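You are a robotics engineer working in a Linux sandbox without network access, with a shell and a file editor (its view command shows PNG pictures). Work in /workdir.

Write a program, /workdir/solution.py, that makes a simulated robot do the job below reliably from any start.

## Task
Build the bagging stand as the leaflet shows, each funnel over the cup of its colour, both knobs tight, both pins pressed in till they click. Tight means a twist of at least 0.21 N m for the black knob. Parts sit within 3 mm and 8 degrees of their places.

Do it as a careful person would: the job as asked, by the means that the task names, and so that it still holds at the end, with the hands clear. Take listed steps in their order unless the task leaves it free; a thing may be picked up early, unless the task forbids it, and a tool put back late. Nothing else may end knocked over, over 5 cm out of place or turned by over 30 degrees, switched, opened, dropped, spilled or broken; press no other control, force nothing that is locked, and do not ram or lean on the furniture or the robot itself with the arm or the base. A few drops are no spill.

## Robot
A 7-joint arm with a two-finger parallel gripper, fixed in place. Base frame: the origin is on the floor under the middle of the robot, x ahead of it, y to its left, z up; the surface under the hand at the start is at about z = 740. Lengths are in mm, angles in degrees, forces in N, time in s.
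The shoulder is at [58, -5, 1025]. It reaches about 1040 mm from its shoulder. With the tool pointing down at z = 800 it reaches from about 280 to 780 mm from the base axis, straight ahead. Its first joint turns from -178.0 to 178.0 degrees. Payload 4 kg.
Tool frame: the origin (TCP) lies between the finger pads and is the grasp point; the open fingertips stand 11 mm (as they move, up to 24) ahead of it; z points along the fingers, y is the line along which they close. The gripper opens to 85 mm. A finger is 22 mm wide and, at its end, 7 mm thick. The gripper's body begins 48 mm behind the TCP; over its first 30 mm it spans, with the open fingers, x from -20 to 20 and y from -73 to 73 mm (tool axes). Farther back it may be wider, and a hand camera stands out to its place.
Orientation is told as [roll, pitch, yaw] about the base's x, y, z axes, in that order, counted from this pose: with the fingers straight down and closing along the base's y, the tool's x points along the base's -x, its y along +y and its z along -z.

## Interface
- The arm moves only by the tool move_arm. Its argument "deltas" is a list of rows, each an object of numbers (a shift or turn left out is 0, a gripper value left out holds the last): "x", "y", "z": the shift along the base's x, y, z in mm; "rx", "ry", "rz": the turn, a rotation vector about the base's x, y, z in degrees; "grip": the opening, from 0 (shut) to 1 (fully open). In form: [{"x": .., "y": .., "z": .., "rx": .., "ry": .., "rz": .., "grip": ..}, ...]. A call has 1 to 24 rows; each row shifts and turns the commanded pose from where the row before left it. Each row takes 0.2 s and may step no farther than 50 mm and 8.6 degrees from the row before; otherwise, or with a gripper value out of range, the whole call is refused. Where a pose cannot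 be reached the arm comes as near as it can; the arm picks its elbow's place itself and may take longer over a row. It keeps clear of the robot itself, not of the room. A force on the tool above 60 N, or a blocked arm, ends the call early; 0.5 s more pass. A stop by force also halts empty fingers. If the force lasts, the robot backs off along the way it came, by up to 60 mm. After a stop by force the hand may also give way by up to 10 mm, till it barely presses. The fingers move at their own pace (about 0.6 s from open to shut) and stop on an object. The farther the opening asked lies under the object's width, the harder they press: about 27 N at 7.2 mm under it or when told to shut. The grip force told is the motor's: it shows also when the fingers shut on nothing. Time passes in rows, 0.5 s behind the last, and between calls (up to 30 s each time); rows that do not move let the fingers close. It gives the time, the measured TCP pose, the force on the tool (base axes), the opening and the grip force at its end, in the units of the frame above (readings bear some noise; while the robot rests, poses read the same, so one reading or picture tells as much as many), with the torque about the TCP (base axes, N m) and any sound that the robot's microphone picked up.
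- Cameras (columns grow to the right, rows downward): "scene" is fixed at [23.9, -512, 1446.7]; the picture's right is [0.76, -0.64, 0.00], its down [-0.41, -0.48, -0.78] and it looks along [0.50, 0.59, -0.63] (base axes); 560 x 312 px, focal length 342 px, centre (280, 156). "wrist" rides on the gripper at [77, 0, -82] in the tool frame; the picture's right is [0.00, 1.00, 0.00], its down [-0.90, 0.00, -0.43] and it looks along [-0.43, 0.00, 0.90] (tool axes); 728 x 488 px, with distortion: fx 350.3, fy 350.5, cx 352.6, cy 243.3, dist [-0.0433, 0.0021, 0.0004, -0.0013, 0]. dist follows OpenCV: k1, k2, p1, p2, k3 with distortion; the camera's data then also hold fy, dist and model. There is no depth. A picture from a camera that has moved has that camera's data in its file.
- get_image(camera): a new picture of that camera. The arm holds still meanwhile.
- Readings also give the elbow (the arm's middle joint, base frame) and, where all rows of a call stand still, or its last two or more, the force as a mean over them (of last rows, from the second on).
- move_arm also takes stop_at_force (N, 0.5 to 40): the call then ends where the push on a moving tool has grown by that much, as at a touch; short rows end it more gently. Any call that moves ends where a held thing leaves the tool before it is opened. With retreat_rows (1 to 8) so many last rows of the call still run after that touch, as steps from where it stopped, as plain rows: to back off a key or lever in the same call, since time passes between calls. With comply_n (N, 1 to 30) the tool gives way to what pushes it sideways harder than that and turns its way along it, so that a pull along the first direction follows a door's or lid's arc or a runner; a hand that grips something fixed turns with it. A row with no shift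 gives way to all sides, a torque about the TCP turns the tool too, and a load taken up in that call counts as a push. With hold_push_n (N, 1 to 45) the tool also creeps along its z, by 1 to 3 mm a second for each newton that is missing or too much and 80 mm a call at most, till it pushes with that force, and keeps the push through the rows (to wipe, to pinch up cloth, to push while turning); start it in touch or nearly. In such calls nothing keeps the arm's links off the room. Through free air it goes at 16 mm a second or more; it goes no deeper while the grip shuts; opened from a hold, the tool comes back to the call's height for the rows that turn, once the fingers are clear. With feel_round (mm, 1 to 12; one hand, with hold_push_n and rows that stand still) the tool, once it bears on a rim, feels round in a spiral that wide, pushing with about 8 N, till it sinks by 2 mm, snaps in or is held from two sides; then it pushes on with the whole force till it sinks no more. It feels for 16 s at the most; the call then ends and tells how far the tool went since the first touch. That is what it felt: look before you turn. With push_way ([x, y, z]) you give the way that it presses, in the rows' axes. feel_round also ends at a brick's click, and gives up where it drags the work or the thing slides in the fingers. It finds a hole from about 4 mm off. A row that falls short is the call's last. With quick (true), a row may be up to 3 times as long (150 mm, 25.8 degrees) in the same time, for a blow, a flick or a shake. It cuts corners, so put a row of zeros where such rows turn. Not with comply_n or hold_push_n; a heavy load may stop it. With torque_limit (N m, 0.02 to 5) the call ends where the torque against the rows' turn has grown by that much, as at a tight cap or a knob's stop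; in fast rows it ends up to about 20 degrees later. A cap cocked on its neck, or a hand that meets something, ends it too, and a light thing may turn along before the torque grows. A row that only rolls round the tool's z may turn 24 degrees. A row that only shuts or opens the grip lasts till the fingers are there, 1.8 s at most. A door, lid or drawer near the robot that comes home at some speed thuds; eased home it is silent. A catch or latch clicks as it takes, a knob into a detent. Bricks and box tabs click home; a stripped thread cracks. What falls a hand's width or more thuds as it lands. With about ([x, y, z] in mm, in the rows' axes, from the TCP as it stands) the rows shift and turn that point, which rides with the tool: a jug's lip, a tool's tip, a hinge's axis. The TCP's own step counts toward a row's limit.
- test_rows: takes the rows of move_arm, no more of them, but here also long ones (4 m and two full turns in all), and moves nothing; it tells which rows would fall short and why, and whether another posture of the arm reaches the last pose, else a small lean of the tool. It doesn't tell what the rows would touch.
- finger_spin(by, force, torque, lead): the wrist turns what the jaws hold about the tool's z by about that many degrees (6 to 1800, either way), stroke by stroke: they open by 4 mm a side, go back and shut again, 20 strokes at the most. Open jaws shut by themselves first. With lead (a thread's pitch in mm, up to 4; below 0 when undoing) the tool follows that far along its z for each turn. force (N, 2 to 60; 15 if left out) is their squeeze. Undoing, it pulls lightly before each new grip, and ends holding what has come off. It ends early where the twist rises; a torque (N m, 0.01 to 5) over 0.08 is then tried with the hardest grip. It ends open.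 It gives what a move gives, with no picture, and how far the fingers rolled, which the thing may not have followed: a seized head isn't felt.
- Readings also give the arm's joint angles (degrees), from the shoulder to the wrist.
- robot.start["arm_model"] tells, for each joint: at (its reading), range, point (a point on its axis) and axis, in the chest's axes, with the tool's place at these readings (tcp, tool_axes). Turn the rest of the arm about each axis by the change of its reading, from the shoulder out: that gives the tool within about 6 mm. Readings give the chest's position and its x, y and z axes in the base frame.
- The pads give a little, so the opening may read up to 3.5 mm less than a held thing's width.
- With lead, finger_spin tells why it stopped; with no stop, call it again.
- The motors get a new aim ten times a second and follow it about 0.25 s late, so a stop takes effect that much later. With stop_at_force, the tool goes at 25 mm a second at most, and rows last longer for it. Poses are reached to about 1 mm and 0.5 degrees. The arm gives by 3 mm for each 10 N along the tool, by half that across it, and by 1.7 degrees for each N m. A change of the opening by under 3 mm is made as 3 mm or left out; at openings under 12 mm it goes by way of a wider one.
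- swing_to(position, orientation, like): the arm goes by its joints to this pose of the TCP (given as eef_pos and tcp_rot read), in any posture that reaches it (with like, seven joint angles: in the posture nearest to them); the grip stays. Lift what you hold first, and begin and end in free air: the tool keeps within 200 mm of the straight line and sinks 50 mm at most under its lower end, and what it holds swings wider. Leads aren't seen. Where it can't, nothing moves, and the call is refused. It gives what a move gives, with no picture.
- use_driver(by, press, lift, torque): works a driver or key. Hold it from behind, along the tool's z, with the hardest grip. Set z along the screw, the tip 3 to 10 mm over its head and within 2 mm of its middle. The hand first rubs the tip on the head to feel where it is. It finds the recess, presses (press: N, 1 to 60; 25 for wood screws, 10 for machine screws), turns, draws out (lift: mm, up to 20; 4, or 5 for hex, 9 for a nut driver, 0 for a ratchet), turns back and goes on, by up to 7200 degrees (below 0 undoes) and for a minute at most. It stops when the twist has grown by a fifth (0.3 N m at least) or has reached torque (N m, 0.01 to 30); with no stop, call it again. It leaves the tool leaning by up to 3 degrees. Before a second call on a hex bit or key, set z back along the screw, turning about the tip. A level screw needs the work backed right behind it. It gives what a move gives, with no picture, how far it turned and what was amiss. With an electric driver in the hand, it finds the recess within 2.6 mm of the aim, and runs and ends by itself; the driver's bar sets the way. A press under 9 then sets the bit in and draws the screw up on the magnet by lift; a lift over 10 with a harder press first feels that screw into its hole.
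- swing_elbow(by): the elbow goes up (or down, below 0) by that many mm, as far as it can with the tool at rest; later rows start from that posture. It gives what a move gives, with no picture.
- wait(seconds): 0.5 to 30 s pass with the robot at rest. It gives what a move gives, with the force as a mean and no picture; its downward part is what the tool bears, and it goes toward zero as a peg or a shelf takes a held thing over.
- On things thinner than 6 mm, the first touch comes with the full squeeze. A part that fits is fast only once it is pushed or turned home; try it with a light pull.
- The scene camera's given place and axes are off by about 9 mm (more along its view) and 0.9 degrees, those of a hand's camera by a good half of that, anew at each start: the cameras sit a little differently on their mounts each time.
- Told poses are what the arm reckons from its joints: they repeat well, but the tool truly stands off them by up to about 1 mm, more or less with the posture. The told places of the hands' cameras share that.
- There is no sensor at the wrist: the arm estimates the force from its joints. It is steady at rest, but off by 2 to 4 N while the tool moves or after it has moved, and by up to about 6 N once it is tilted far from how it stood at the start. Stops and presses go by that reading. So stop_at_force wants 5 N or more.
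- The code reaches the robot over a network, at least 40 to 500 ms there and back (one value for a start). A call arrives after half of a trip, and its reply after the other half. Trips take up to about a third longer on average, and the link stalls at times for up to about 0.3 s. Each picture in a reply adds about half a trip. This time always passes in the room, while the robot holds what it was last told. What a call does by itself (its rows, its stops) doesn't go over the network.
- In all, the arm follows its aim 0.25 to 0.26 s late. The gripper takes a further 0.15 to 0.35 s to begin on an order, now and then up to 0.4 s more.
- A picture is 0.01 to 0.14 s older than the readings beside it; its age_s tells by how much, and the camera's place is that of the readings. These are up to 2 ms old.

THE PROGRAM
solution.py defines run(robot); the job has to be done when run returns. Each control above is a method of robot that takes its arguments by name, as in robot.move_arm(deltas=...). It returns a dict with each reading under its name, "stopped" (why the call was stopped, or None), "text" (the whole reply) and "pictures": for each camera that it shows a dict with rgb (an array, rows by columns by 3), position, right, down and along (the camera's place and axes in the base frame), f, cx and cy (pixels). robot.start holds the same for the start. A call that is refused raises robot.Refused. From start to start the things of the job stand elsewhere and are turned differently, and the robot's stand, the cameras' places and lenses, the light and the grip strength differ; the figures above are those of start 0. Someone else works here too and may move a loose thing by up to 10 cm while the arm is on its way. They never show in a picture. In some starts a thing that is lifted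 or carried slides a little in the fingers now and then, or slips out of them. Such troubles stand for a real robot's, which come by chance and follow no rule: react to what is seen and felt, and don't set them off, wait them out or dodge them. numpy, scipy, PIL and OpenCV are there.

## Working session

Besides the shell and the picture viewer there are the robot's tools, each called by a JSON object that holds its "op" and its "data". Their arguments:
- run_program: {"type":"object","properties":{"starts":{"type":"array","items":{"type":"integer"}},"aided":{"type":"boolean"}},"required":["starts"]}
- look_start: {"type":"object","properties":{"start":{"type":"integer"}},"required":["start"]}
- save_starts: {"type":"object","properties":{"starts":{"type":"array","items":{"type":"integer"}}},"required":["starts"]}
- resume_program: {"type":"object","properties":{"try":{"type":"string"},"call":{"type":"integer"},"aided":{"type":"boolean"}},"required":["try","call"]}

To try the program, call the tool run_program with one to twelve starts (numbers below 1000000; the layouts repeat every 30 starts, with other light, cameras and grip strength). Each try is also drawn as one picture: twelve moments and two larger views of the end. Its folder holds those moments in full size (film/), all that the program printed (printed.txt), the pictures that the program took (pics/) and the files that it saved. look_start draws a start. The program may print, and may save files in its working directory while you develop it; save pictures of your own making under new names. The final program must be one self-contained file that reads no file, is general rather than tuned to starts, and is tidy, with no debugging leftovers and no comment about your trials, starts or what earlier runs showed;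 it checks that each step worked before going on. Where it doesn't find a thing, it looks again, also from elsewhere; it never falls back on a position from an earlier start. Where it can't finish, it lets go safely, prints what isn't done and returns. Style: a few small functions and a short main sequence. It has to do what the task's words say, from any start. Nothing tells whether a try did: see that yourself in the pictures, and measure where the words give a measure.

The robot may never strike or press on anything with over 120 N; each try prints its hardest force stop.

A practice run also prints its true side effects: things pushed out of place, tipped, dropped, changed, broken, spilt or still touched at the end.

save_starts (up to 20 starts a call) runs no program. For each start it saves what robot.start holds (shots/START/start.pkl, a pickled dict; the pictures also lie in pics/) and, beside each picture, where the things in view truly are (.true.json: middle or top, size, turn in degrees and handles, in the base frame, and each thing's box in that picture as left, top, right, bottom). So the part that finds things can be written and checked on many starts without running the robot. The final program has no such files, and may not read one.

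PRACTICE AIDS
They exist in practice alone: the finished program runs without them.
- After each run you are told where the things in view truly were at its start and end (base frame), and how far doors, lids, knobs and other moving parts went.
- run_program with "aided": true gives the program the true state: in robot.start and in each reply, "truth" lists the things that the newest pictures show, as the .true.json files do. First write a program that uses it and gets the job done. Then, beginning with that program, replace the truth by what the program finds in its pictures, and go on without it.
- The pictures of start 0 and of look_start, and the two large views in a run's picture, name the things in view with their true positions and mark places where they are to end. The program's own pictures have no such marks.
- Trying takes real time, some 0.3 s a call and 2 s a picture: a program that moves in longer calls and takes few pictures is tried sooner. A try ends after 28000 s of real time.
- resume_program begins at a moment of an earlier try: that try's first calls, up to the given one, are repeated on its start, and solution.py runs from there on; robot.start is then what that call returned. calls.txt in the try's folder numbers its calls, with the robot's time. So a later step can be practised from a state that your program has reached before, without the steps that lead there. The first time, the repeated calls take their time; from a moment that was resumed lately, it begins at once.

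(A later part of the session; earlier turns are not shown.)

{"op": "run_program", "data": {"starts": [1012,1013,1014,1015]}}

```text
start 1012: the program ran to its end; ended at 1098 s after 483 calls; force stops 0; side effects: none; picture: runs/054_start1012/film.png
truly, at the start (base frame, mm): funnel bridge middle [360.0, 30.0, 765.0], turned -90.0 degrees; blue catch cup middle [329.0, 221.0, 775.0], turned -45.0 degrees; blue stand funnel middle [560.0, 293.0, 780.0], turned 14.0 degrees; yellow catch cup middle [675.0, 342.0, 766.0], turned 85.0 degrees; yellow stand funnel middle [313.0, 340.0, 779.0], turned 4.0 degrees; red catch cup middle [282.0, 29.0, 771.0], turned 173.0 degrees; red stand funnel middle [509.0, 428.0, 761.0], turned -116.0 degrees; spacer tube middle [697.0, -297.0, 775.0], turned -17.0 degrees; thick washer middle [530.0, -160.0, 753.0], turned -90.0 degrees; spacer tube middle [610.0, -198.0, 784.0], turned 50.0 degrees; thick washer middle [679.0, -218.0, 744.0], turned 171.0 degrees; bag pad middle [350.0, -230.0, 762.0], turned -90.0 degrees; brass keeper bar middle [450.0, -190.0, 755.0], turned -90.0 degrees; black knob middle [726.0, -209.0, 749.0], turned 171.0 degrees; black knob middle [467.0, -254.0, 758.0], turned 70.0 degrees; bag pin middle [590.0, -258.0, 777.0], turned -90.0 degrees
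truly, at the end (base frame, mm): funnel bridge middle [559.0, 30.0, 839.0], turned -90.0 degrees; blue catch cup middle [558.0, 103.0, 779.0], turned -20.0 degrees; blue stand funnel middle [558.0, 103.0, 853.0], turned 40.0 degrees; yellow catch cup middle [559.0, 31.0, 779.0], turned 58.0 degrees; yellow stand funnel middle [559.0, 31.0, 853.0], turned -6.0 degrees; red catch cup middle [558.0, -41.0, 779.0], turned -139.0 degrees; red stand funnel middle [560.0, -42.0, 853.0], turned -115.0 degrees; spacer tube middle [559.0, 155.0, 800.0], turned 21.0 degrees; spacer tube middle [559.0, -93.0, 800.0], turned 50.0 degrees; bag pad middle [472.0, 30.0, 770.0], turned -90.0 degrees; brass keeper bar middle [473.0, 90.0, 782.0], turned -90.0 degrees; black knob middle [558.0, 155.0, 860.0], turned -110.0 degrees; black knob middle [558.0, -93.0, 860.0], turned 70.0 degrees; bag pin middle [488.0, 91.0, 779.0], turned -35.0 degrees; bag pin middle [456.0, 90.0, 779.0], turned -13.0 degrees; bagging stand work board middle [460.0, 30.0, 755.0], turned -90.0 degrees
The stand is built.

start 1013: the program ran to its end; ended at 1740 s after 878 calls; force stops 0; side effects: none; picture: runs/054_start1013/film.png
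truly, at the start (base frame, mm): funnel bridge middle [198.0, 382.0, 765.0], turned -45.0 degrees; blue catch cup middle [145.0, 619.0, 777.0], turned -45.0 degrees; blue stand funnel middle [177.0, 816.0, 770.0], turned 160.0 degrees; yellow catch cup middle [209.0, 682.0, 777.0], turned -45.0 degrees; yellow stand funnel middle [-87.0, 674.0, 761.0], turned -30.0 degrees; red catch cup middle [33.0, 508.0, 775.0], turned -87.0 degrees; red stand funnel middle [75.0, 802.0, 770.0], turned -48.0 degrees; spacer tube middle [502.0, 339.0, 784.0], turned -118.0 degrees; thick washer middle [629.0, 409.0, 744.0], turned 29.0 degrees; spacer tube middle [588.0, 260.0, 784.0], turned -102.0 degrees; thick washer middle [567.0, 413.0, 744.0], turned 39.0 degrees; bag pad middle [375.0, 191.0, 762.0], turned -45.0 degrees; brass keeper bar middle [352.0, 123.0, 746.0], turned 37.0 degrees; black knob middle [541.0, 286.0, 758.0], turned -45.0 degrees; black knob middle [433.0, 241.0, 758.0], turned -2.0 degrees; bag pin middle [564.0, 341.0, 777.0], turned -45.0 degrees
truly, at the end (base frame, mm): funnel bridge middle [337.0, 523.0, 839.0], turned -45.0 degrees; blue catch cup middle [287.0, 574.0, 779.0], turned -27.0 degrees; blue stand funnel middle [285.0, 574.0, 853.0], turned 169.0 degrees; yellow catch cup middle [338.0, 522.0, 779.0], turned -73.0 degrees; yellow stand funnel middle [338.0, 522.0, 853.0], turned -76.0 degrees; red catch cup middle [388.0, 471.0, 779.0], turned -80.0 degrees; red stand funnel middle [388.0, 471.0, 853.0], turned -50.0 degrees; spacer tube middle [425.0, 435.0, 800.0], turned -115.0 degrees; spacer tube middle [249.0, 610.0, 800.0], turned -58.0 degrees; thick washer middle [250.0, 609.0, 847.0], turned -120.0 degrees; bag pad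 middle [276.0, 462.0, 770.0], turned -45.0 degrees; brass keeper bar middle [235.0, 504.0, 782.0], turned 135.0 degrees; black knob middle [249.0, 610.0, 860.0], turned -12.0 degrees; black knob middle [425.0, 434.0, 860.0], turned -17.0 degrees; bag pin middle [246.0, 515.0, 779.0], turned -15.0 degrees; bag pin middle [223.0, 493.0, 779.0], turned 15.0 degrees
the right washer has shifted in the fingers; trying again
the right washer is not where it seemed to be; trying again
the right washer is not where it seemed to be; trying again
the right washer is not where it seemed to be; trying again
the right washer is not where it seemed to be; trying again
the right knob is not where it was; trying again
The stand is built.

start 1014: the program ran to its end; ended at 992 s after 504 calls; force stops 0; side effects: none; picture: runs/054_start1014/film.png
truly, at the start (base frame, mm): funnel bridge middle [339.0, 240.0, 765.0], turned -45.0 degrees; blue catch cup middle [286.0, 477.0, 777.0], turned -45.0 degrees; blue stand funnel middle [230.0, 696.0, 761.0], turned 8.0 degrees; yellow catch cup middle [381.0, 656.0, 766.0], turned -71.0 degrees; yellow stand funnel middle [172.0, 353.0, 779.0], turned -175.0 degrees; red catch cup middle [81.0, 530.0, 771.0], turned 15.0 degrees; red stand funnel middle [219.0, 544.0, 781.0], turned -45.0 degrees; spacer tube middle [815.0, 137.0, 758.0], turned -87.0 degrees; thick washer middle [641.0, 206.0, 753.0], turned 0.0 degrees; spacer tube middle [663.0, 261.0, 784.0], turned 100.0 degrees; thick washer middle [709.0, 118.0, 753.0], turned -51.0 degrees; bag pad middle [516.0, 50.0, 762.0], turned -45.0 degrees; brass keeper bar middle [585.0, 156.0, 755.0], turned 1.0 degrees; black knob middle [751.0, 236.0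, 749.0], turned 173.0 degrees; black knob middle [614.0, 54.0, 758.0], turned -119.0 degrees; bagging stand work board middle [410.0, 311.0, 755.0], turned -45.0 degrees
truly, at the end (base frame, mm): funnel bridge middle [480.0, 381.0, 839.0], turned -45.0 degrees; blue catch cup middle [428.0, 433.0, 779.0], turned 2.0 degrees; blue stand funnel middle [428.0, 432.0, 853.0], turned 130.0 degrees; yellow catch cup middle [479.0, 382.0, 779.0], turned -95.0 degrees; yellow stand funnel middle [480.0, 381.0, 853.0], turned 121.0 degrees; red catch cup middle [531.0, 330.0, 779.0], turned -106.0 degrees; red stand funnel middle [531.0, 330.0, 853.0], turned -124.0 degrees; spacer tube middle [392.0, 469.0, 800.0], turned 172.0 degrees; spacer tube middle [567.0, 294.0, 800.0], turned 110.0 degrees; bag pad middle [418.0, 320.0, 770.0], turned -45.0 degrees; brass keeper bar middle [376.0, 363.0, 782.0], turned -44.0 degrees; black knob middle [391.0, 469.0, 860.0], turned -175.0 degrees; black knob middle [567.0, 293.0, 860.0], turned -132.0 degrees; bag pin middle [387.0, 374.0, 780.0], turned -16.0 degrees; bag pin middle [365.0, 351.0, 779.0], turned 30.0 degrees; stand base middle [450.0, 351.0, 806.0], turned -45.0 degrees
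The stand is built.

start 1015: the program ran to its end; ended at 1013 s after 536 calls; force stops 0; side effects: none; picture: runs/054_start1015/film.png
truly, at the start (base frame, mm): funnel bridge middle [339.0, 311.0, 765.0], turned -45.0 degrees; blue catch cup middle [135.0, 404.0, 770.0], turned 152.0 degrees; blue stand funnel middle [352.0, 744.0, 770.0], turned -58.0 degrees; yellow catch cup middle [350.0, 612.0, 777.0], turned -45.0 degrees; yellow stand funnel middle [74.0, 549.0, 779.0], turned 42.0 degrees; red catch cup middle [222.0, 317.0, 771.0], turned -69.0 degrees; red stand funnel middle [141.0, 699.0, 761.0], turned 43.0 degrees; spacer tube middle [646.0, 250.0, 784.0], turned -88.0 degrees; thick washer middle [594.0, 297.0, 753.0], turned -45.0 degrees; spacer tube middle [608.0, 339.0, 784.0], turned -135.0 degrees; thick washer middle [725.0, 341.0, 744.0], turned -122.0 degrees; bag pad middle [516.0, 120.0, 762.0], turned -45.0 degrees; brass keeper bar middle [653.0, 158.0, 755.0], turned -11.0 degrees; black knob middle [751.0, 283.0, 750.0], turned -39.0 degrees; black knob middle [605.0, 121.0, 758.0], turned 27.0 degrees; bag pin middle [706.0, 270.0, 777.0], turned -45.0 degrees
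truly, at the end (base frame, mm): funnel bridge middle [479.0, 452.0, 839.0], turned -45.0 degrees; blue catch cup middle [428.0, 502.0, 779.0], turned 123.0 degrees; blue stand funnel middle [428.0, 502.0, 853.0], turned -23.0 degrees; yellow catch cup middle [480.0, 452.0, 779.0], turned -62.0 degrees; yellow stand funnel middle [480.0, 451.0, 853.0], turned 46.0 degrees; red catch cup middle [530.0, 401.0, 779.0], turned -40.0 degrees; red stand funnel middle [530.0, 400.0, 853.0], turned 36.0 degrees; spacer tube middle [392.0, 539.0, 800.0], turned -47.0 degrees; thick washer middle [567.0, 364.0, 847.0], turned -102.0 degrees; spacer tube middle [567.0, 364.0, 800.0], turned -105.0 degrees; bag pad middle [418.0, 391.0, 770.0], turned -45.0 degrees; brass keeper bar middle [377.0, 434.0, 782.0], turned 135.0 degrees; black knob middle [392.0, 539.0, 860.0], turned -18.0 degrees; black knob middle [567.0, 364.0, 860.0], turned 23.0 degrees; bag pin middle [388.0, 445.0, 779.0], turned -15.0 degrees; bag pin middle [365.0, 422.0, 779.0], turned -30.0 degrees
The stand is built.
```

View /workdir/runs/054_start1013/film.png

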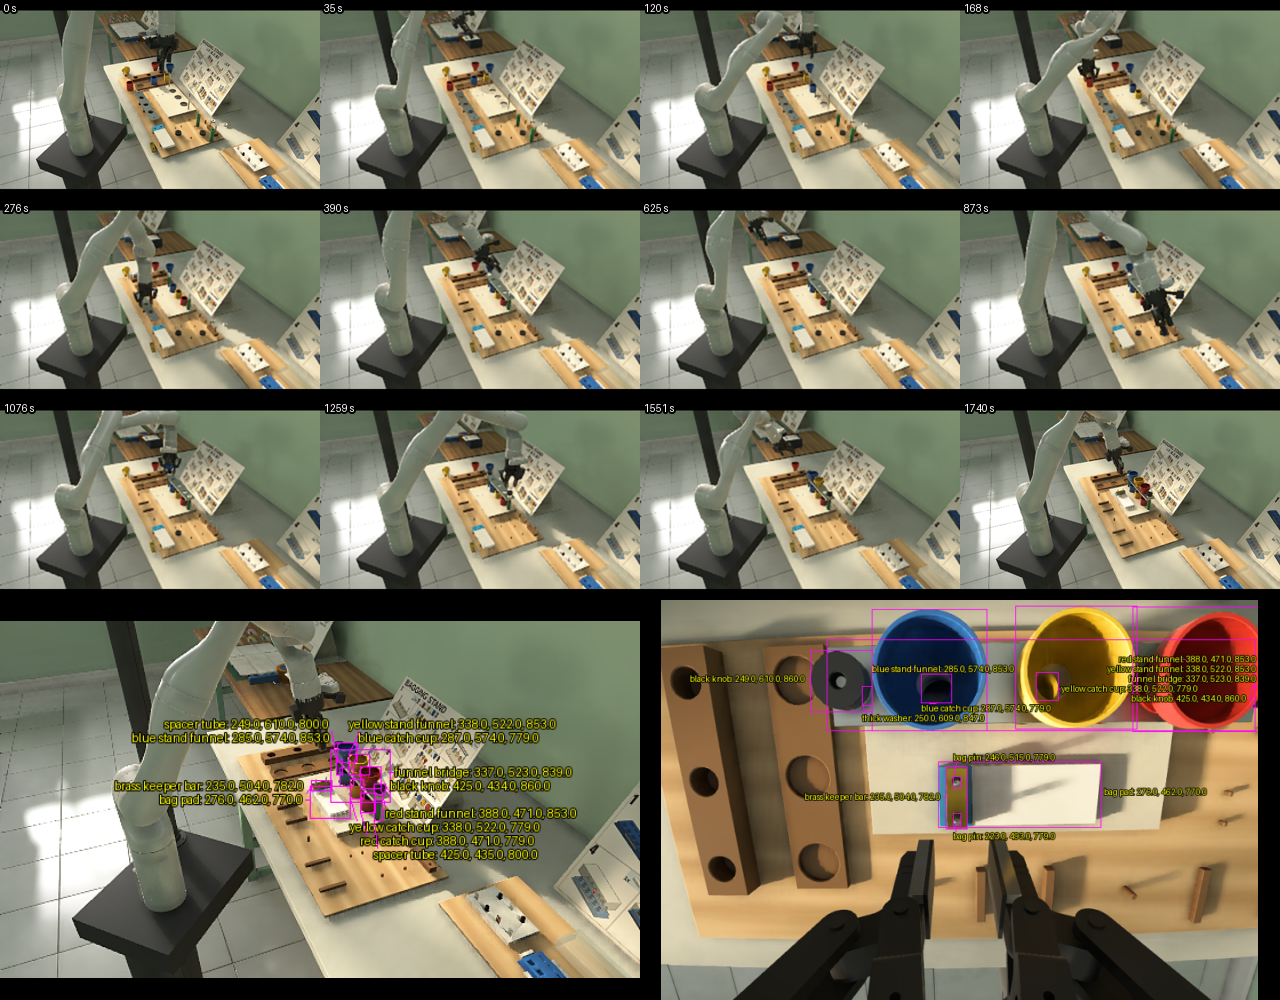

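```bash
cd /workdir
sed -n 230,560p runs/054_start1013/calls.txt | cut -c1-110 | awk 'NR%1==0' | grep -v "get_image" | head -220; ls runs/054_start1013/pics | wc -l
```

```text
230 424.3 s move_arm
232 441.8 s move_arm
234 443.7 s move_arm
236 446.3 s move_arm
238 457.0 s move_arm
239 459.5 s move_arm
241 461.9 s move_arm
243 464.4 s move_arm
244 465.4 s move_arm
245 468.1 s swing_to
246 470.7 s swing_to
247 471.6 s move_arm
249 478.2 s move_arm
251 480.4 s move_arm
253 482.7 s move_arm
255 484.8 s move_arm
257 487.6 s move_arm
259 490.5 s move_arm
261 492.9 s move_arm
263 495.1 s move_arm
265 497.2 s move_arm
267 499.0 s move_arm
269 501.5 s move_arm
271 519.2 s move_arm
272 520.1 s move_arm
274 523.8 s move_arm
276 527.6 s move_arm
278 531.7 s move_arm
279 535.3 s move_arm
281 537.2 s move_arm
283 539.2 s move_arm
285 547.8 s move_arm
287 550.6 s move_arm
289 552.7 s move_arm
291 554.8 s move_arm
293 556.9 s move_arm
295 559.7 s move_arm
297 561.7 s move_arm
299 563.9 s move_arm
301 566.0 s move_arm
303 568.6 s move_arm
305 570.5 s move_arm
307 588.6 s move_arm
309 590.6 s move_arm
311 592.6 s move_arm
313 603.3 s move_arm
314 605.0 s move_arm
316 607.7 s move_arm
318 610.2 s move_arm
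319 611.9 s move_arm
320 614.6 s swing_to
321 617.1 s swing_to
322 618.1 s move_arm
324 624.6 s move_arm
326 626.8 s move_arm
328 628.9 s move_arm
330 631.8 s move_arm
332 633.9 s move_arm
334 636.7 s move_arm
336 639.1 s move_arm
338 641.4 s move_arm
340 643.5 s move_arm
342 645.3 s move_arm
344 647.2 s move_arm
346 665.6 s move_arm
348 667.6 s move_arm
350 669.8 s move_arm
352 676.5 s move_arm
353 679.9 s move_arm
355 682.3 s move_arm
357 684.2 s move_arm
359 692.5 s move_arm
361 695.4 s move_arm
363 697.6 s move_arm
365 699.7 s move_arm
367 701.8 s move_arm
369 704.7 s move_arm
371 707.3 s move_arm
373 709.5 s move_arm
375 711.6 s move_arm
377 713.6 s move_arm
379 715.5 s move_arm
381 733.5 s move_arm
383 736.1 s move_arm
385 738.6 s move_arm
387 749.3 s move_arm
388 751.4 s move_arm
390 754.1 s move_arm
392 756.0 s move_arm
393 756.9 s move_arm
394 759.8 s swing_to
395 762.5 s swing_to
396 763.4 s move_arm
398 770.6 s move_arm
400 772.8 s move_arm
402 775.0 s move_arm
404 777.2 s move_arm
406 780.0 s move_arm
408 783.0 s move_arm
410 784.6 s move_arm
412 786.7 s move_arm
414 788.8 s move_arm
416 791.3 s move_arm
418 793.3 s move_arm
420 809.6 s move_arm
422 812.1 s move_arm
424 814.0 s move_arm
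426 818.0 s move_arm
427 820.3 s move_arm
429 822.1 s move_arm
431 824.0 s move_arm
433 832.3 s move_arm
435 835.2 s move_arm
437 837.3 s move_arm
439 839.4 s move_arm
441 841.5 s move_arm
443 844.4 s move_arm
445 846.3 s move_arm
447 848.5 s move_arm
449 851.3 s move_arm
451 853.1 s move_arm
453 855.0 s move_arm
455 872.8 s move_arm
457 874.8 s move_arm
459 876.6 s move_arm
461 887.4 s move_arm
462 889.9 s move_arm
464 892.6 s move_arm
466 894.5 s move_arm
467 895.4 s move_arm
468 898.1 s swing_to
469 900.7 s swing_to
470 901.6 s move_arm
472 908.1 s move_arm
474 910.3 s move_arm
476 912.4 s move_arm
478 914.5 s move_arm
480 916.6 s move_arm
482 918.9 s move_arm
484 921.3 s move_arm
486 923.4 s move_arm
488 925.5 s move_arm
490 927.2 s move_arm
492 929.0 s move_arm
494 945.3 s move_arm
496 947.7 s move_arm
498 949.6 s move_arm
500 963.2 s move_arm
502 964.5 s move_arm
503 965.4 s move_arm
504 968.2 s move_arm
505 969.5 s move_arm
506 971.1 s move_arm
507 972.3 s move_arm
508 974.0 s swing_to
509 979.1 s swing_to
510 980.8 s swing_to
511 982.4 s move_arm
513 983.7 s move_arm
514 987.0 s move_arm
515 988.6 s move_arm
516 990.2 s move_arm
517 992.3 s move_arm
518 993.8 s swing_to
519 997.3 s swing_to
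520 998.6 s swing_to
521 999.9 s move_arm
523 1001.2 s move_arm
524 1004.0 s move_arm
525 1005.3 s move_arm
526 1006.8 s move_arm
527 1009.2 s move_arm
529 1010.6 s move_arm
531 1012.0 s move_arm
532 1015.1 s move_arm
533 1016.9 s move_arm
534 1018.6 s move_arm
535 1020.7 s move_arm
536 1022.2 s move_arm
538 1025.1 s move_arm
540 1026.4 s move_arm
541 1027.3 s move_arm
542 1030.0 s move_arm
543 1031.9 s move_arm
544 1033.4 s move_arm
545 1037.0 s move_arm
547 1038.4 s move_arm
548 1039.3 s move_arm
550 1040.8 s move_arm
551 1044.1 s move_arm
552 1047.3 s move_arm
553 1049.1 s move_arm
554 1050.7 s move_arm
555 1056.3 s move_arm
556 1058.2 s move_arm
557 1059.5 s move_arm
558 1061.7 s swing_to
559 1062.9 s move_arm
526
```

```bash
cd /workdir && sed -n 185,232p runs/054_start1013/calls.txt | tr '\n' ';'; ls runs/054_start1013/pics | grep png | tr '\n' ' ' | cut -c1-4200; cat dev/mont.py
```

```text
185 351.3 s move_arm;186 354.5 s move_arm;187 356.2 s move_arm;188 358.8 s move_arm;189 360.5 s move_arm;190 368.9 s move_arm;191 369.9 s move_arm;192 370.1 s get_image;193 371.7 s move_arm;194 376.1 s move_arm;195 377.8 s move_arm;196 380.3 s move_arm;197 382.2 s move_arm;198 382.5 s get_image;199 384.0 s move_arm;200 384.2 s get_image;201 385.8 s move_arm;202 386.0 s get_image;203 388.2 s move_arm;204 390.2 s move_arm;205 390.5 s get_image;206 392.1 s move_arm;207 392.3 s get_image;208 393.9 s move_arm;209 394.1 s get_image;210 402.5 s move_arm;211 402.7 s get_image;212 405.3 s move_arm;213 405.5 s get_image;214 407.4 s move_arm;215 407.6 s get_image;216 409.5 s move_arm;217 409.7 s get_image;218 411.6 s move_arm;219 411.8 s get_image;220 414.4 s move_arm;221 414.7 s get_image;222 416.3 s move_arm;223 416.5 s get_image;224 418.4 s move_arm;225 418.6 s get_image;226 420.5 s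 move_arm;227 420.8 s get_image;228 422.4 s move_arm;229 422.7 s get_image;230 424.3 s move_arm;231 424.6 s get_image;232 441.8 s move_arm;000_scene.png 000_wrist.png 004_wrist.png 007_wrist.png 009_wrist.png 011_wrist.png 014_wrist.png 016_wrist.png 019_wrist.png 021_wrist.png 023_wrist.png 026_wrist.png 028_wrist.png 031_wrist.png 033_wrist.png 036_wrist.png 039_wrist.png 041_wrist.png 043_wrist.png 046_wrist.png 055_wrist.png 057_wrist.png 066_wrist.png 072_wrist.png 081_wrist.png 083_wrist.png 090_wrist.png 093_wrist.png 095_wrist.png 097_wrist.png 100_wrist.png 108_wrist.png 110_wrist.png 119_wrist.png 122_wrist.png 129_wrist.png 131_wrist.png 141_wrist.png 147_wrist.png 154_wrist.png 156_wrist.png 163_wrist.png 165_wrist.png 173_wrist.png 175_wrist.png 182_wrist.png 185_wrist.png 193_wrist.png 196_wrist.png 204_wrist.png 206_wrist.png 214_wrist.png 216_wrist.png 225_wrist.png 231_wrist.png 233_wrist.png 235_wrist.png 239_wrist.png 241_wrist.png 243_wrist.png 245_wrist.png 247_wrist.png 249_wrist.png 251_wrist.png 254_wrist.png 256_wrist.png 258_wrist.png 260_wrist.png 262_wrist.png 264_wrist.png 266_wrist.png 269_wrist.png 271_wrist.png 273_wrist.png 276_wrist.png 278_wrist.png 285_wrist.png 287_wrist.png 289_wrist.png 291_wrist.png 293_wrist.png 295_wrist.png 298_wrist.png 300_wrist.png 302_wrist.png 304_wrist.png 306_wrist.png 308_wrist.png 312_wrist.png 314_wrist.png 316_wrist.png 319_wrist.png 321_wrist.png 323_wrist.png 326_wrist.png 328_wrist.png 330_wrist.png 332_wrist.png 334_wrist.png 336_wrist.png 338_wrist.png 340_wrist.png 342_wrist.png 344_wrist.png 346_wrist.png 349_wrist.png 351_wrist.png 353_wrist.png 356_wrist.png 358_wrist.png 364_wrist.png 367_wrist.png 369_wrist.png 371_wrist.png 373_wrist.png 375_wrist.png 377_wrist.png 379_wrist.png 381_wrist.png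 383_wrist.png 385_wrist.png 387_wrist.png 390_wrist.png 392_wrist.png 394_wrist.png 397_wrist.png 399_wrist.png 401_wrist.png 403_wrist.png 405_wrist.png 407_wrist.png 409_wrist.png 412_wrist.png 414_wrist.png 416_wrist.png 418_wrist.png 420_wrist.png 422_wrist.png 424_wrist.png 426_wrist.png 428_wrist.png 430_wrist.png 434_wrist.png 436_wrist.png 442_wrist.png 444_wrist.png 446_wrist.png 448_wrist.png 450_wrist.png 453_wrist.png 455_wrist.png 457_wrist.png 459_wrist.png 461_wrist.png 463_wrist.png 465_wrist.png 467_wrist.png 469_wrist.png 471_wrist.png 474_wrist.png 477_wrist.png 479_wrist.png 481_wrist.png 483_wrist.png 485_wrist.png 487_wrist.png 489_wrist.png 491_wrist.png 493_wrist.png 495_wrist.png 497_wrist.png 499_wrist.png 501_wrist.png 504_wrist.png 506_wrist.png 508_wrist.png 511_wrist.png 513_wrist.png 519_wrist.png 521_wrist.png 523_wrist.png 525_wrist.png 527_wrist.png 529_wrist.png 532_wrist.png 534_wrist.png 536_wrist.png 538_wrist.png 540_wrist.png 542_wrist.png 544_wrist.png 546_wrist.png 548_wrist.png 550_wrist.png 562_wrist.png 572_wrist.png 578_wrist.png 580_wrist.png 588_wrist.png 590_wrist.png 597_wrist.png 600_wrist.png 611_wrist.png 661_wrist.png 663_wrist.png 666_wrist.png 668_wrist.png 670_wrist.png 672_wrist.png 674_wrist.png 676_wrist.png 678_wrist.png 684_wrist.png 686_wrist.png 698_wrist.png 762_wrist.png 764_wrist.png 766_wrist.png 768_wrist.png 770_wrist.png 776_wrist.png 778_wrist.png 783_wrist.png 785_wrist.png 788_wrist.png 790_wrist.png 792_wrist.png 800_wrist.png 806_wrist.png 808_wrist.png 810_wrist.png 812_wrist.png 818_wrist.png 821_wrist.png 826_wrist.png 829_wrist.png 831_wrist.png 833_wrist.png 835_wrist.png 842_wrist.png 844_wrist.png 850_wrist.png 852_wrist.png 858_wrist.png 860_wrist.png 867_wrist.png 869_wrist.png 876_wrist.png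 878_wrist.png 885_wrist.png 887_wrist.png 893_wrist.png 895_wrist.png 900_wrist.png 902_wrist.png 904_wrist.png 906_wrist.png 908_wrist.png 915_wrist.png 921_wrist.png 929_wrist.png 932_wrist.png 938_wrist.png 
import sys,cv2,numpy as np,glob
# usage: mont.py cols scale file...
cols=int(sys.argv[1]); sc=float(sys.argv[2]); fs=sys.argv[3:]
ims=[]
for f in fs:
    im=cv2.imread(f); im=cv2.resize(im,None,fx=sc,fy=sc,interpolation=cv2.INTER_AREA if sc<1 else cv2.INTER_CUBIC)
    cv2.putText(im,f.split('/')[-1][:12],(3,14),0,0.45,(255,0,255),1); ims.append(im)
h=max(i.shape[0] for i in ims); w=max(i.shape[1] for i in ims)
ims=[np.pad(i,((0,h-i.shape[0]),(0,w-i.shape[1]),(0,0))) for i in ims]
while len(ims)%cols: ims.append(np.zeros_like(ims[0]))
cv2.imwrite('/tmp/a.png',np.vstack([np.hstack(ims[i:i+cols]) for i in range(0,len(ims),cols)]))
```

```bash
cd /workdir && cat dev/src/70_bench.py
```

```text
# ---------------------------------------------------------------- the bench as it is known

COLOURS = ("blue", "yellow", "red")
KIT = ([Thing(f"{colour} {name}", shape, None, colour) for name, shape in (("funnel", FUNNEL), ("cup", CUP))
        for colour in COLOURS] + [Thing("keeper", KEEPER, None, "yellow")]
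       + [Thing(f"{which} {name}", shape, None, colour) for which in ("left", "right")
          for name, shape, colour in (("tube", TUBE, "green"), ("knob", KNOB, "black"), ("washer", WASHER, "white"))])
STORED = [standing("bridge", BRIDGE, 0, -100, 21), standing("pad", PAD, 260, -110, 17),
          standing("far pin", PIN, 288, 130, 11), standing("near pin", PIN, 332, 130, 11)]
FOUND = 0.35
OUTSKIRTS = [(580, -50, 20), (-540, -50, 20)]     # beside the board, where a part may have rolled


@dataclass
class Bench:
    board: np.ndarray
    base: np.ndarray = None
    leaflet: np.ndarray = None
    parts: dict = field(default_factory=dict)
    last_seen: dict = field(default_factory=dict)
    uneven: list = field(default_factory=list)          # spots where a part met something as it was set down
    false_leads: list = field(default_factory=list)     # spots where a part seemed to be, but was not

    def lose(self, part):
        self.parts.pop(part.name, None)
        self.last_seen[part.name] = part.place * (1, 1, 0) + (TABLE_Z + 20) * Z

    def doubt(self, part):
        self.false_leads.append(part.place)
        if part.name in self.last_seen:
            self.parts.pop(part.name, None)
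        else:
            self.lose(part)

    def carry(self, support, before, after):
        """Moves the parts that lie on a support along with its frame."""
        for name, part in self.parts.items():
            if (abs(support.moved(before).local(part.place)[:2]) < support.shape.half[:2]).all():
                self.parts[name] = part.moved(after @ inv(before))

    def move_board(self, board):
        self.carry(BOARD, self.board, board)
        self.board, self.base = board, board @ inv(self.board) @ self.base

    def move_base(self, base):
        self.carry(BASE, self.base, base)
        self.base = base

    def obstacles(self, without=None):
        return ([thing.moved(self.board) for thing in (TABLE, *FITTINGS, *CLEATS, *NEXT_BENCH)]
                + [thing.moved(self.base) for thing in STAND] + [BEHIND_LEAFLET.moved(self.leaflet)]
                + [part for part in self.parts.values() if without is None or part.name != without.name])

    def known(self, without=None):
        return [thing for thing in self.obstacles(without) if thing.name != "neighbour"]


UNKNOWN = [box("table", (-2000, -2000, 0), (2000, 2000, TABLE_Z + 150))]


def look_from(arm, tools, obstacles):
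    """A picture from the first of these poses of the hand that is clear and comfortable."""
    costs = [max(posture(tool)[1], 1.2) + k / 4 if room_for(tool, hand_skin(85), obstacles) > 8 else np.inf
             for k, tool in enumerate(tools)]
    if np.isinf(costs).all():
        raise Trouble("the camera cannot be brought there")
    travel(arm, tools[np.argmin(costs)], obstacles, 85)
    return arm.look()


def view_from(arm, frame, eye, target, top=Y, obstacles=UNKNOWN):
    """A picture from an eye to a target, all given in a frame; from farther out where the arm would be cramped."""
    eye, target, top = apply(frame, eye), apply(frame, target), frame[:3, :3] @ top
    outward = unit(X + unit(target * (1, 1, 0)))
    return look_from(arm, [arm.looking(eye + shift * outward, target, top) for shift in range(0, 121, 20)], obstacles)


def overview(arm):
    """Looks down from high up, at one bearing after another, till the board shows."""
    arm.go(within_reach(pose([*arm.tool[:2, 3], TABLE_Z + 380], arm.tool[:3, :3])))
    views, ahead = [], np.degrees(np.arctan2(arm.tool[1, 3], arm.tool[0, 3]))
    for bearing in (np.clip(ahead, -15, 60), 45, 0, -45, 90):
        views.append(view_from(arm, pose(TABLE_Z * Z, turn(bearing * Z)), (500, 0, 560), (500, 0, 0), X))
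        board, match = find_board(views)
        log("board", match)  # dbg
        if match > 0.5:
            return board, views
    raise Trouble("the work board was not found")


def survey(arm, board, shift=0):
    """Pictures all over the board and the table round it."""
    near = [((x + shift, -70, 385), (x + shift, -130, 0)) for x in (-340, -170, 0, 170, 340)]
    far = [((x - shift, 90, 390), (x - shift, 110, 0)) for x in (350, 230, 70, -120, -240, -360)]
    views = []
    for stand in near + far:
        with suppress(Trouble):
            views.append(view_from(arm, board, *stand))
    return views


def place_board(arm, bench, views):
    """Measures the board's pose finely, and the camera's errors with it."""
    slanted = [view_from(arm, bench.board, (110 * side, 10, 330), (20 * side, 20, 20), side * X + 0.2 * Y)
               for side in (-1, 1)]
    bench.board, arm.correction = calibrate(views + slanted, bench.board)
    bench.base = bench.board


def read_leaflet(arm, bench, views):
    """Finds the leaflet, with a second look from elsewhere if it hardly shows. Gives its order of colours."""
    bench.leaflet, score = find_leaflet(views[-6:], bench.board)
    if score < 0.33:
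        views = survey(arm, bench.board, 45)
        bench.leaflet, score = find_leaflet(views[-6:], bench.board)
    log("calibrated", bench.board[:3, 3], turn_of(bench.board[:3, :3]), arm.correction, "leaflet", score)  # dbg
    if score < 0.2:
        raise Trouble("the leaflet was not found")
    return read_colour_order(views, bench.leaflet)


def space_for(bench, views, low=(-550, -230), high=(450, 460)):
    """The room in which parts may lie; it takes in the top of the stand once the bridge is up there."""
    blockers = [BEHIND_LEAFLET.moved(bench.leaflet), BASE.moved(bench.base)]
    blockers += [part for part in bench.parts.values() if part.shape is BRIDGE and part.place[2] > TABLE_Z + 90]
    return Space(views, bench.board, (*low, 0), (*high, 150 if len(blockers) > 2 else 102), blockers, bench.false_leads)


def explore(arm):
    """Finds the board, the leaflet and the parts. Gives the bench and the leaflet's order of colours."""
    board, views = overview(arm)
    bench = Bench(board)
    views += survey(arm, board)
    place_board(arm, bench, views)
    colours = read_leaflet(arm, bench, views)
    bench.parts = {part.name: replace(part.moved(bench.board), checked=True) for part in STORED}
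    space = space_for(bench, views[-11:])
    for part in KIT:
        found = find_part(space, part, bench.known())
        if found and found.score > FOUND:
            bench.parts[part.name] = found
        log(part.name, *([found.score, apply(inv(bench.board), found.place), angle_between(found.pose[:3, 2], Z)] if found else []))  # dbg
    return bench, colours


def views_round(arm, bench, spot, height, spread, along=None):
    """Pictures of a spot from three sides, and from both ends of a level way along, as far as the arm gets there."""
    frame, views = pose(spot, turn(np.degrees(np.arctan2(spot[1], spot[0])) * Z)), []
    stands = [(spread * np.array(side), (0, 0, 0)) for side in ((-0.3, 1, 0), (0.4, 0, 0), (-0.3, -1, 0))]
    for way in () if along is None else unit(along * (1, 1, 0)) @ frame[:3, :3] * [[1], [-1]]:
        stands.append((160 * way, 70 * way))
    for eye, target in stands:
        for rise in (0, 60, 120):
            try:
                views.append(view_from(arm, frame, eye + (height + rise) * Z, target, X, bench.obstacles()))
                break
            except Trouble:
                continue
    return views


def space_near(arm, bench, part, spot, reach, along=None):
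    """Looks at all the room in which a part lies if it is within that reach of a spot."""
    views = views_round(arm, bench, spot, 200 + reach, 60 + 0.3 * reach, along)
    if len(views) < 2:
        raise Trouble(f"there is no room to look at the {part.name}")
    middle, margin = apply(inv(bench.board), spot)[:2], reach + max(45, part.shape.half.max())
    return space_for(bench, views, middle - margin, middle + margin)


def search(arm, bench, part):
    """The likeliest place of a part that is not known: round where it was last seen, all over, then farther out."""
    def spaces_round(spots):
        for spot in spots:
            with suppress(Trouble):
                yield space_near(arm, bench, part, spot, 130)

    def spaces():
        yield from spaces_round([bench.last_seen[part.name]] if part.name in bench.last_seen else [])
        yield space_for(bench, survey(arm, bench.board))
        yield from spaces_round(apply(bench.board, OUTSKIRTS))
        yield space_for(bench, survey(arm, bench.board, 45))

    best, merit = None, 0
    for space in spaces():
        found = find_part(space, part, bench.known())
        log("search", part.name, len(space.views), *([found.score, apply(inv(bench.board), found.place)] if found else []))  # dbg
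        if found and found.score > 0.2 and space.merit(found) > merit:
            best, merit = found, space.merit(found)
        if merit > FOUND:
            break
    if not best:
        raise Trouble(f"the {part.name} was not found")
    bench.parts[part.name] = best
    return best


def inspect(arm, bench, part):
    """The pose of a part as pictures from close by show it."""
    lying_cup = part.shape is CUP and abs(part.pose[2, 2]) < 0.65
    space = space_near(arm, bench, part, part.place, 15, part.pose[:3, 2] if lying_cup else None)
    found = find_part(space, replace(part, hints=[part.pose]), bench.known(part))
    log("inspected", *([found.score, apply(inv(bench.board), found.place), tilt_of(found), true_error(arm, found)] if found else []))  # dbg
    enough = (0.48 if part.shape in (WASHER, KNOB) else FOUND) * 0.8 ** space.doubts(part)
    if not found or found.score < max(enough, 0.26):
        bench.doubt(part)
        raise Trouble(f"the {part.name} is not where it seemed to be")
    return found


def point_first(arm, bench, pin):
    """The pin with its z out of its pointed end, as a look from very close by tells if it lies."""
    if abs(pin.pose[2, 2]) > 0.8:
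        return pin if pin.pose[2, 2] > 0 else flipped(pin)
    along, beside = pin.pose[:3, 2], unit(np.cross(pin.pose[:3, 2], Z))
    tools = [arm.looking(pin.place + height * (Z + 0.2 * top), pin.place - 0.28 * height * top, top)
             for height in range(105, 240, 15) for top in (beside, -beside)]
    view = look_from(arm, tools, bench.obstacles())
    starts = [pin.moved(pose(a * beside + b * along)) for a in (0, -2, 2, -4, 4) for b in (0, -3, 3, -7, 7)]
    seen = max([refit_along(start, np.eye(3), [view], bench.known(pin), (2, 2, 0.5, 0.5, 0.5, 3), (5, 4, 3, 2, 2))
                for start in starts], key=lambda thing: thing.score * gleam(thing, [view]))
    log("close look", norm(view.eye - pin.place), seen.score, repr(seen.pose[:3].round(4).tolist()), seen.place - pin.place, tip_contrast(view, seen), tip_contrast(view, flipped(seen)), true_error(arm, seen))  # dbg
    seen = max((seen, flipped(seen)), key=lambda end: tip_contrast(view, end))
    if seen.score < 0.3 or tip_contrast(view, seen) < 8:
        bench.doubt(pin)
        raise Trouble(f"the {pin.name} does not show from close by")
    return seen
```

```bash
cd /workdir/runs/054_start1013/pics && python ../../../dev/mont.py 3 0.6 216_wrist.png 225_wrist.png 231_wrist.png 233_wrist.png 235_wrist.png 239_wrist.png 241_wrist.png 243_wrist.png 546_wrist.png 548_wrist.png 550_wrist.png 562_wrist.png
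```

```text
(no output)
```

View /tmp/a.png

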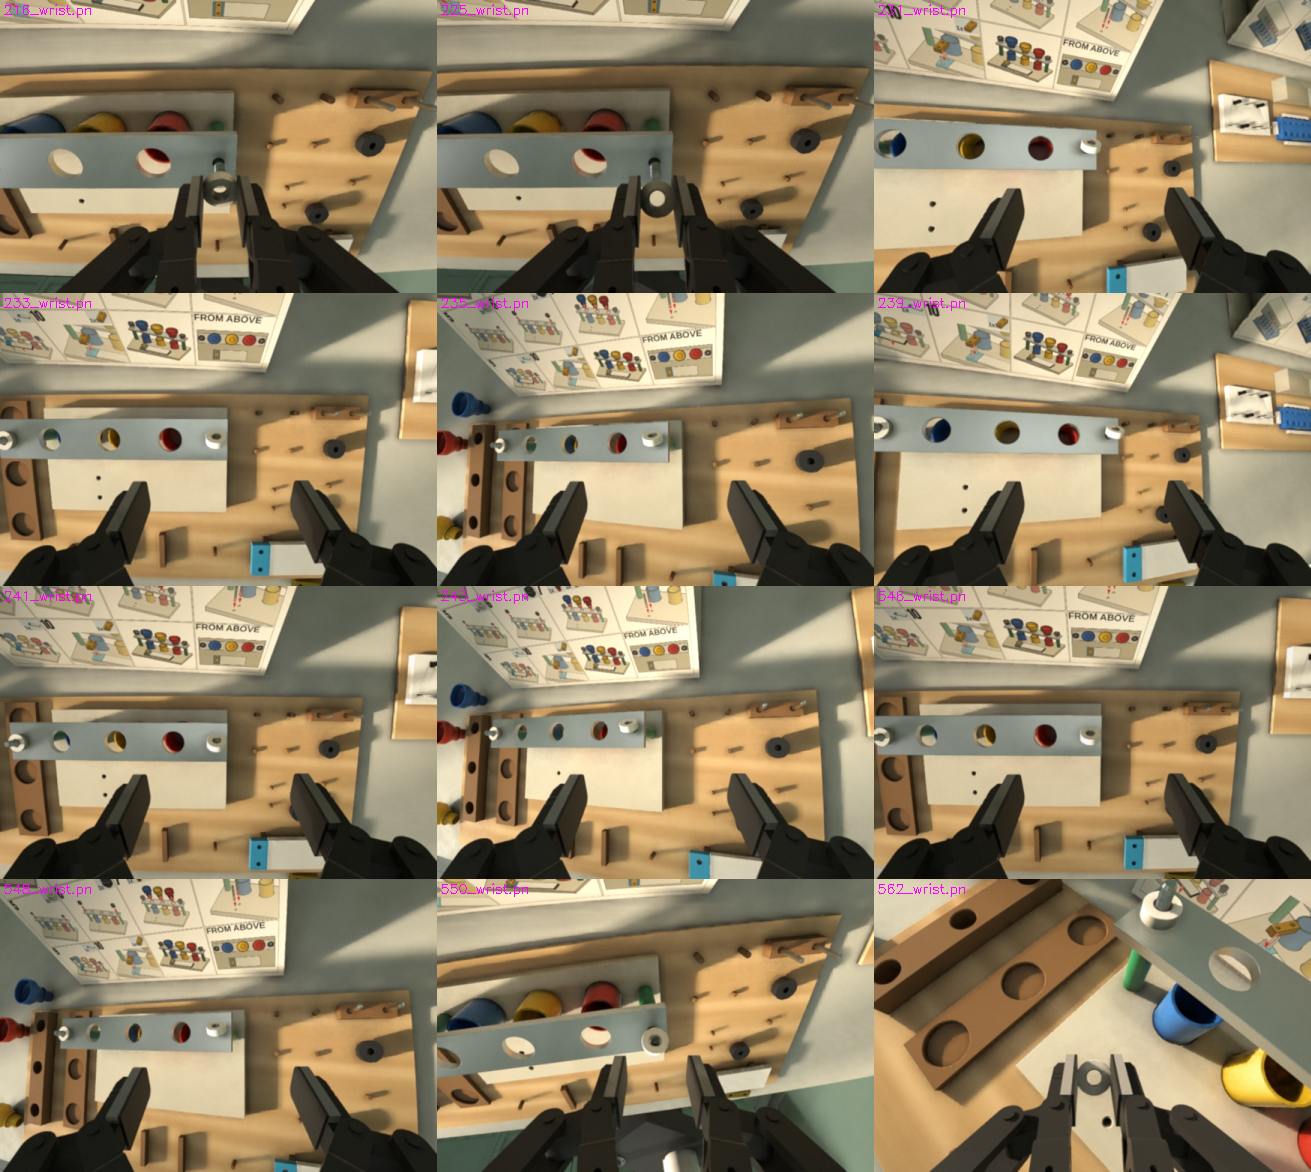

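{"op": "run_program", "data": {"starts": [1016,1017,1018,1019]}}

```text
start 1016: the program ran to its end; ended at 1087 s after 562 calls; force stops 0; side effects: none; picture: runs/055_start1016/film.png
truly, at the start (base frame, mm): funnel bridge middle [233.0, 346.0, 765.0], turned -45.0 degrees; blue catch cup middle [8.0, 489.0, 775.0], turned -138.0 degrees; blue stand funnel middle [177.0, 714.0, 781.0], turned -45.0 degrees; yellow catch cup middle [267.0, 740.0, 766.0], turned -44.0 degrees; yellow stand funnel middle [183.0, 576.0, 781.0], turned 82.0 degrees; red catch cup middle [125.0, 340.0, 770.0], turned 21.0 degrees; red stand funnel middle [88.0, 782.0, 761.0], turned -12.0 degrees; spacer tube middle [613.0, 377.0, 775.0], turned -79.0 degrees; thick washer middle [653.0, 312.0, 744.0], turned 53.0 degrees; spacer tube middle [565.0, 258.0, 784.0], turned 36.0 degrees; thick washer middle [674.0, 250.0, 751.0], turned -135.0 degrees; bag pad middle [410.0, 156.0, 762.0], turned -45.0 degrees; brass keeper bar middle [602.0, 199.0, 755.0], turned -13.0 degrees; black knob middle [716.0, 328.0, 749.0], turned 2.0 degrees; black knob middle [437.0, 257.0, 759.0], turned -172.0 degrees; bag pin middle [600.0, 305.0, 777.0], turned -45.0 degrees
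truly, at the end (base frame, mm): funnel bridge middle [373.0, 487.0, 839.0], turned -45.0 degrees; blue catch cup middle [322.0, 538.0, 779.0], turned -123.0 degrees; blue stand funnel middle [323.0, 537.0, 853.0], turned -31.0 degrees; yellow catch cup middle [373.0, 487.0, 779.0], turned -38.0 degrees; yellow stand funnel middle [373.0, 487.0, 853.0], turned 126.0 degrees; red catch cup middle [424.0, 435.0, 779.0], turned 35.0 degrees; red stand funnel middle [425.0, 435.0, 853.0], turned 50.0 degrees; spacer tube middle [285.0, 574.0, 800.0], turned -29.0 degrees; thick washer middle [285.0, 574.0, 847.0], turned 87.0 degrees; spacer tube middle [461.0, 398.0, 800.0], turned 58.0 degrees; bag pad middle [311.0, 426.0, 770.0], turned -45.0 degrees; brass keeper bar middle [271.0, 468.0, 782.0], turned -45.0 degrees; black knob middle [461.0, 399.0, 860.0], turned 5.0 degrees; black knob middle [286.0, 574.0, 860.0], turned 178.0 degrees; bag pin middle [282.0, 479.0, 779.0], turned -15.0 degrees; bag pin middle [259.0, 457.0, 779.0], turned 15.0 degrees
the right washer is not where it seemed to be; trying again
the right washer is not where it seemed to be; trying again
The stand is built.

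start 1017: the program ran to its end; ended at 962 s after 516 calls; force stops 0; side effects: none; picture: runs/055_start1017/film.png
truly, at the start (base frame, mm): funnel bridge middle [375.0, 276.0, 765.0], turned -45.0 degrees; blue catch cup middle [195.0, 393.0, 775.0], turned -155.0 degrees; blue stand funnel middle [385.0, 709.0, 761.0], turned -105.0 degrees; yellow catch cup middle [385.0, 576.0, 777.0], turned -45.0 degrees; yellow stand funnel middle [135.0, 482.0, 779.0], turned -28.0 degrees; red catch cup middle [299.0, 241.0, 771.0], turned -109.0 degrees; red stand funnel middle [255.0, 580.0, 781.0], turned -45.0 degrees; spacer tube middle [722.0, 218.0, 784.0], turned 130.0 degrees; thick washer middle [684.0, 239.0, 753.0], turned -2.0 degrees; spacer tube middle [711.0, 265.0, 784.0], turned -45.0 degrees; thick washer middle [733.0, 156.0, 753.0], turned -83.0 degrees; bag pad middle [551.0, 85.0, 762.0], turned -45.0 degrees; brass keeper bar middle [683.0, 53.0, 754.0], turned 65.0 degrees; black knob middle [822.0, 303.0, 749.0], turned -47.0 degrees; black knob middle [590.0, 251.0, 758.0], turned -134.0 degrees
truly, at the end (base frame, mm): funnel bridge middle [515.0, 416.0, 839.0], turned -45.0 degrees; blue catch cup middle [464.0, 468.0, 779.0], turned -114.0 degrees; blue stand funnel middle [464.0, 468.0, 853.0], turned -143.0 degrees; yellow catch cup middle [515.0, 417.0, 779.0], turned -60.0 degrees; yellow stand funnel middle [516.0, 416.0, 853.0], turned -112.0 degrees; red catch cup middle [566.0, 366.0, 779.0], turned -65.0 degrees; red stand funnel middle [566.0, 365.0, 853.0], turned -109.0 degrees; spacer tube middle [428.0, 505.0, 800.0], turned 169.0 degrees; thick washer middle [427.0, 504.0, 847.0], turned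 -107.0 degrees; bag pad middle [453.0, 356.0, 770.0], turned -45.0 degrees; brass keeper bar middle [411.0, 398.0, 782.0], turned 135.0 degrees; black knob middle [427.0, 504.0, 860.0], turned -43.0 degrees; bag pin middle [423.0, 409.0, 779.0], turned -5.0 degrees; bag pin middle [400.0, 387.0, 779.0], turned -12.0 degrees; bagging stand work board middle [446.0, 347.0, 755.0], turned -45.0 degrees; stand base middle [485.0, 386.0, 806.0], turned -45.0 degrees
stopped on the way: stopped in row 5: the held thing left the tool; the commanded pose is now the measured one; trying again
The stand is built.

start 1018: the program ran to its end; ended at 1044 s after 539 calls; force stops 0; side effects: none; picture: runs/055_start1018/film.png
truly, at the start (base frame, mm): funnel bridge middle [360.0, 80.0, 765.0], turned -90.0 degrees; blue catch cup middle [437.0, 449.0, 775.0], turned 55.0 degrees; blue stand funnel middle [613.0, 417.0, 780.0], turned 139.0 degrees; yellow catch cup middle [580.0, 285.0, 777.0], turned -90.0 degrees; yellow stand funnel middle [343.0, 364.0, 779.0], turned 47.0 degrees; red catch cup middle [330.0, 496.0, 760.0], turned 12.0 degrees; red stand funnel middle [510.0, 434.0, 779.0], turned 170.0 degrees; spacer tube middle [655.0, 33.0, 749.0], turned -89.0 degrees; thick washer middle [633.0, -181.0, 744.0], turned 123.0 degrees; spacer tube middle [553.0, -126.0, 784.0], turned -28.0 degrees; thick washer middle [683.0, -180.0, 744.0], turned 96.0 degrees; bag pad middle [350.0, -180.0, 762.0], turned -90.0 degrees; brass keeper bar middle [483.0, -277.0, 755.0], turned 25.0 degrees; black knob middle [540.0, -264.0, 758.0], turned -134.0 degrees; black knob middle [442.0, -184.0, 758.0], turned -5.0 degrees; bag pin middle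 [590.0, -208.0, 777.0], turned -90.0 degrees
truly, at the end (base frame, mm): funnel bridge middle [558.0, 80.0, 839.0], turned -90.0 degrees; blue catch cup middle [559.0, 152.0, 779.0], turned 92.0 degrees; blue stand funnel middle [558.0, 152.0, 853.0], turned 144.0 degrees; yellow catch cup middle [558.0, 80.0, 779.0], turned -109.0 degrees; yellow stand funnel middle [559.0, 81.0, 853.0], turned 46.0 degrees; red catch cup middle [558.0, 8.0, 779.0], turned 103.0 degrees; red stand funnel middle [558.0, 9.0, 853.0], turned 175.0 degrees; spacer tube middle [559.0, 205.0, 800.0], turned -136.0 degrees; thick washer middle [559.0, 204.0, 847.0], turned 120.0 degrees; bag pad middle [472.0, 81.0, 770.0], turned -90.0 degrees; brass keeper bar middle [474.0, 141.0, 782.0], turned 90.0 degrees; black knob middle [558.0, -44.0, 860.0], turned -161.0 degrees; black knob middle [558.0, 204.0, 860.0], turned 17.0 degrees; bag pin middle [489.0, 140.0, 779.0], turned -60.0 degrees; bag pin middle [457.0, 141.0, 779.0], turned -14.0 degrees; bagging stand work board middle [460.0, 80.0, 755.0], turned -90.0 degrees
The stand is built.

start 1019: the program ran to its end; ended at 949 s after 480 calls; force stops 0; side effects: none; picture: runs/055_start1019/film.png
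truly, at the start (base frame, mm): funnel bridge middle [233.0, 346.0, 765.0], turned -45.0 degrees; blue catch cup middle [180.0, 583.0, 777.0], turned -45.0 degrees; blue stand funnel middle [177.0, 714.0, 781.0], turned -45.0 degrees; yellow catch cup middle [234.0, 776.0, 766.0], turned -128.0 degrees; yellow stand funnel middle [-4.0, 511.0, 779.0], turned 99.0 degrees; red catch cup middle [78.0, 742.0, 770.0], turned -163.0 degrees; red stand funnel middle [113.0, 651.0, 781.0], turned -45.0 degrees; spacer tube middle [472.0, 489.0, 775.0], turned -55.0 degrees; spacer tube middle [576.0, 275.0, 784.0], turned -49.0 degrees; thick washer middle [555.0, 340.0, 753.0], turned 133.0 degrees; bag pad middle [410.0, 156.0, 762.0], turned -45.0 degrees; brass keeper bar middle [480.0, 237.0, 755.0], turned 170.0 degrees; black knob middle [654.0, 310.0, 750.0], turned -79.0 degrees; black knob middle [598.0, 173.0, 750.0], turned -100.0 degrees; bag pin middle [631.0, 274.0, 777.0], turned -45.0 degrees; bagging stand work board middle [304.0, 417.0, 755.0], turned -45.0 degrees
truly, at the end (base frame, mm): funnel bridge middle [373.0, 488.0, 839.0], turned -45.0 degrees; blue catch cup middle [322.0, 538.0, 779.0], turned -14.0 degrees; blue stand funnel middle [323.0, 539.0, 853.0], turned -45.0 degrees; yellow catch cup middle [373.0, 487.0, 779.0], turned -138.0 degrees; yellow stand funnel middle [373.0, 487.0, 853.0], turned 88.0 degrees; red catch cup middle [424.0, 436.0, 779.0], turned 77.0 degrees; red stand funnel middle [424.0, 436.0, 853.0], turned -47.0 degrees; spacer tube middle [285.0, 575.0, 800.0], turned -30.0 degrees; thick washer middle [285.0, 575.0, 847.0], turned -75.0 degrees; spacer tube middle [461.0, 399.0, 800.0], turned -29.0 degrees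; bag pad middle [311.0, 426.0, 770.0], turned -45.0 degrees; brass keeper bar middle [271.0, 469.0, 782.0], turned 135.0 degrees; black knob middle [461.0, 399.0, 860.0], turned -98.0 degrees; black knob middle [286.0, 575.0, 860.0], turned -96.0 degrees; bag pin middle [281.0, 480.0, 779.0], turned -15.0 degrees; bag pin middle [259.0, 458.0, 779.0], turned 15.0 degrees
The stand is built.
```

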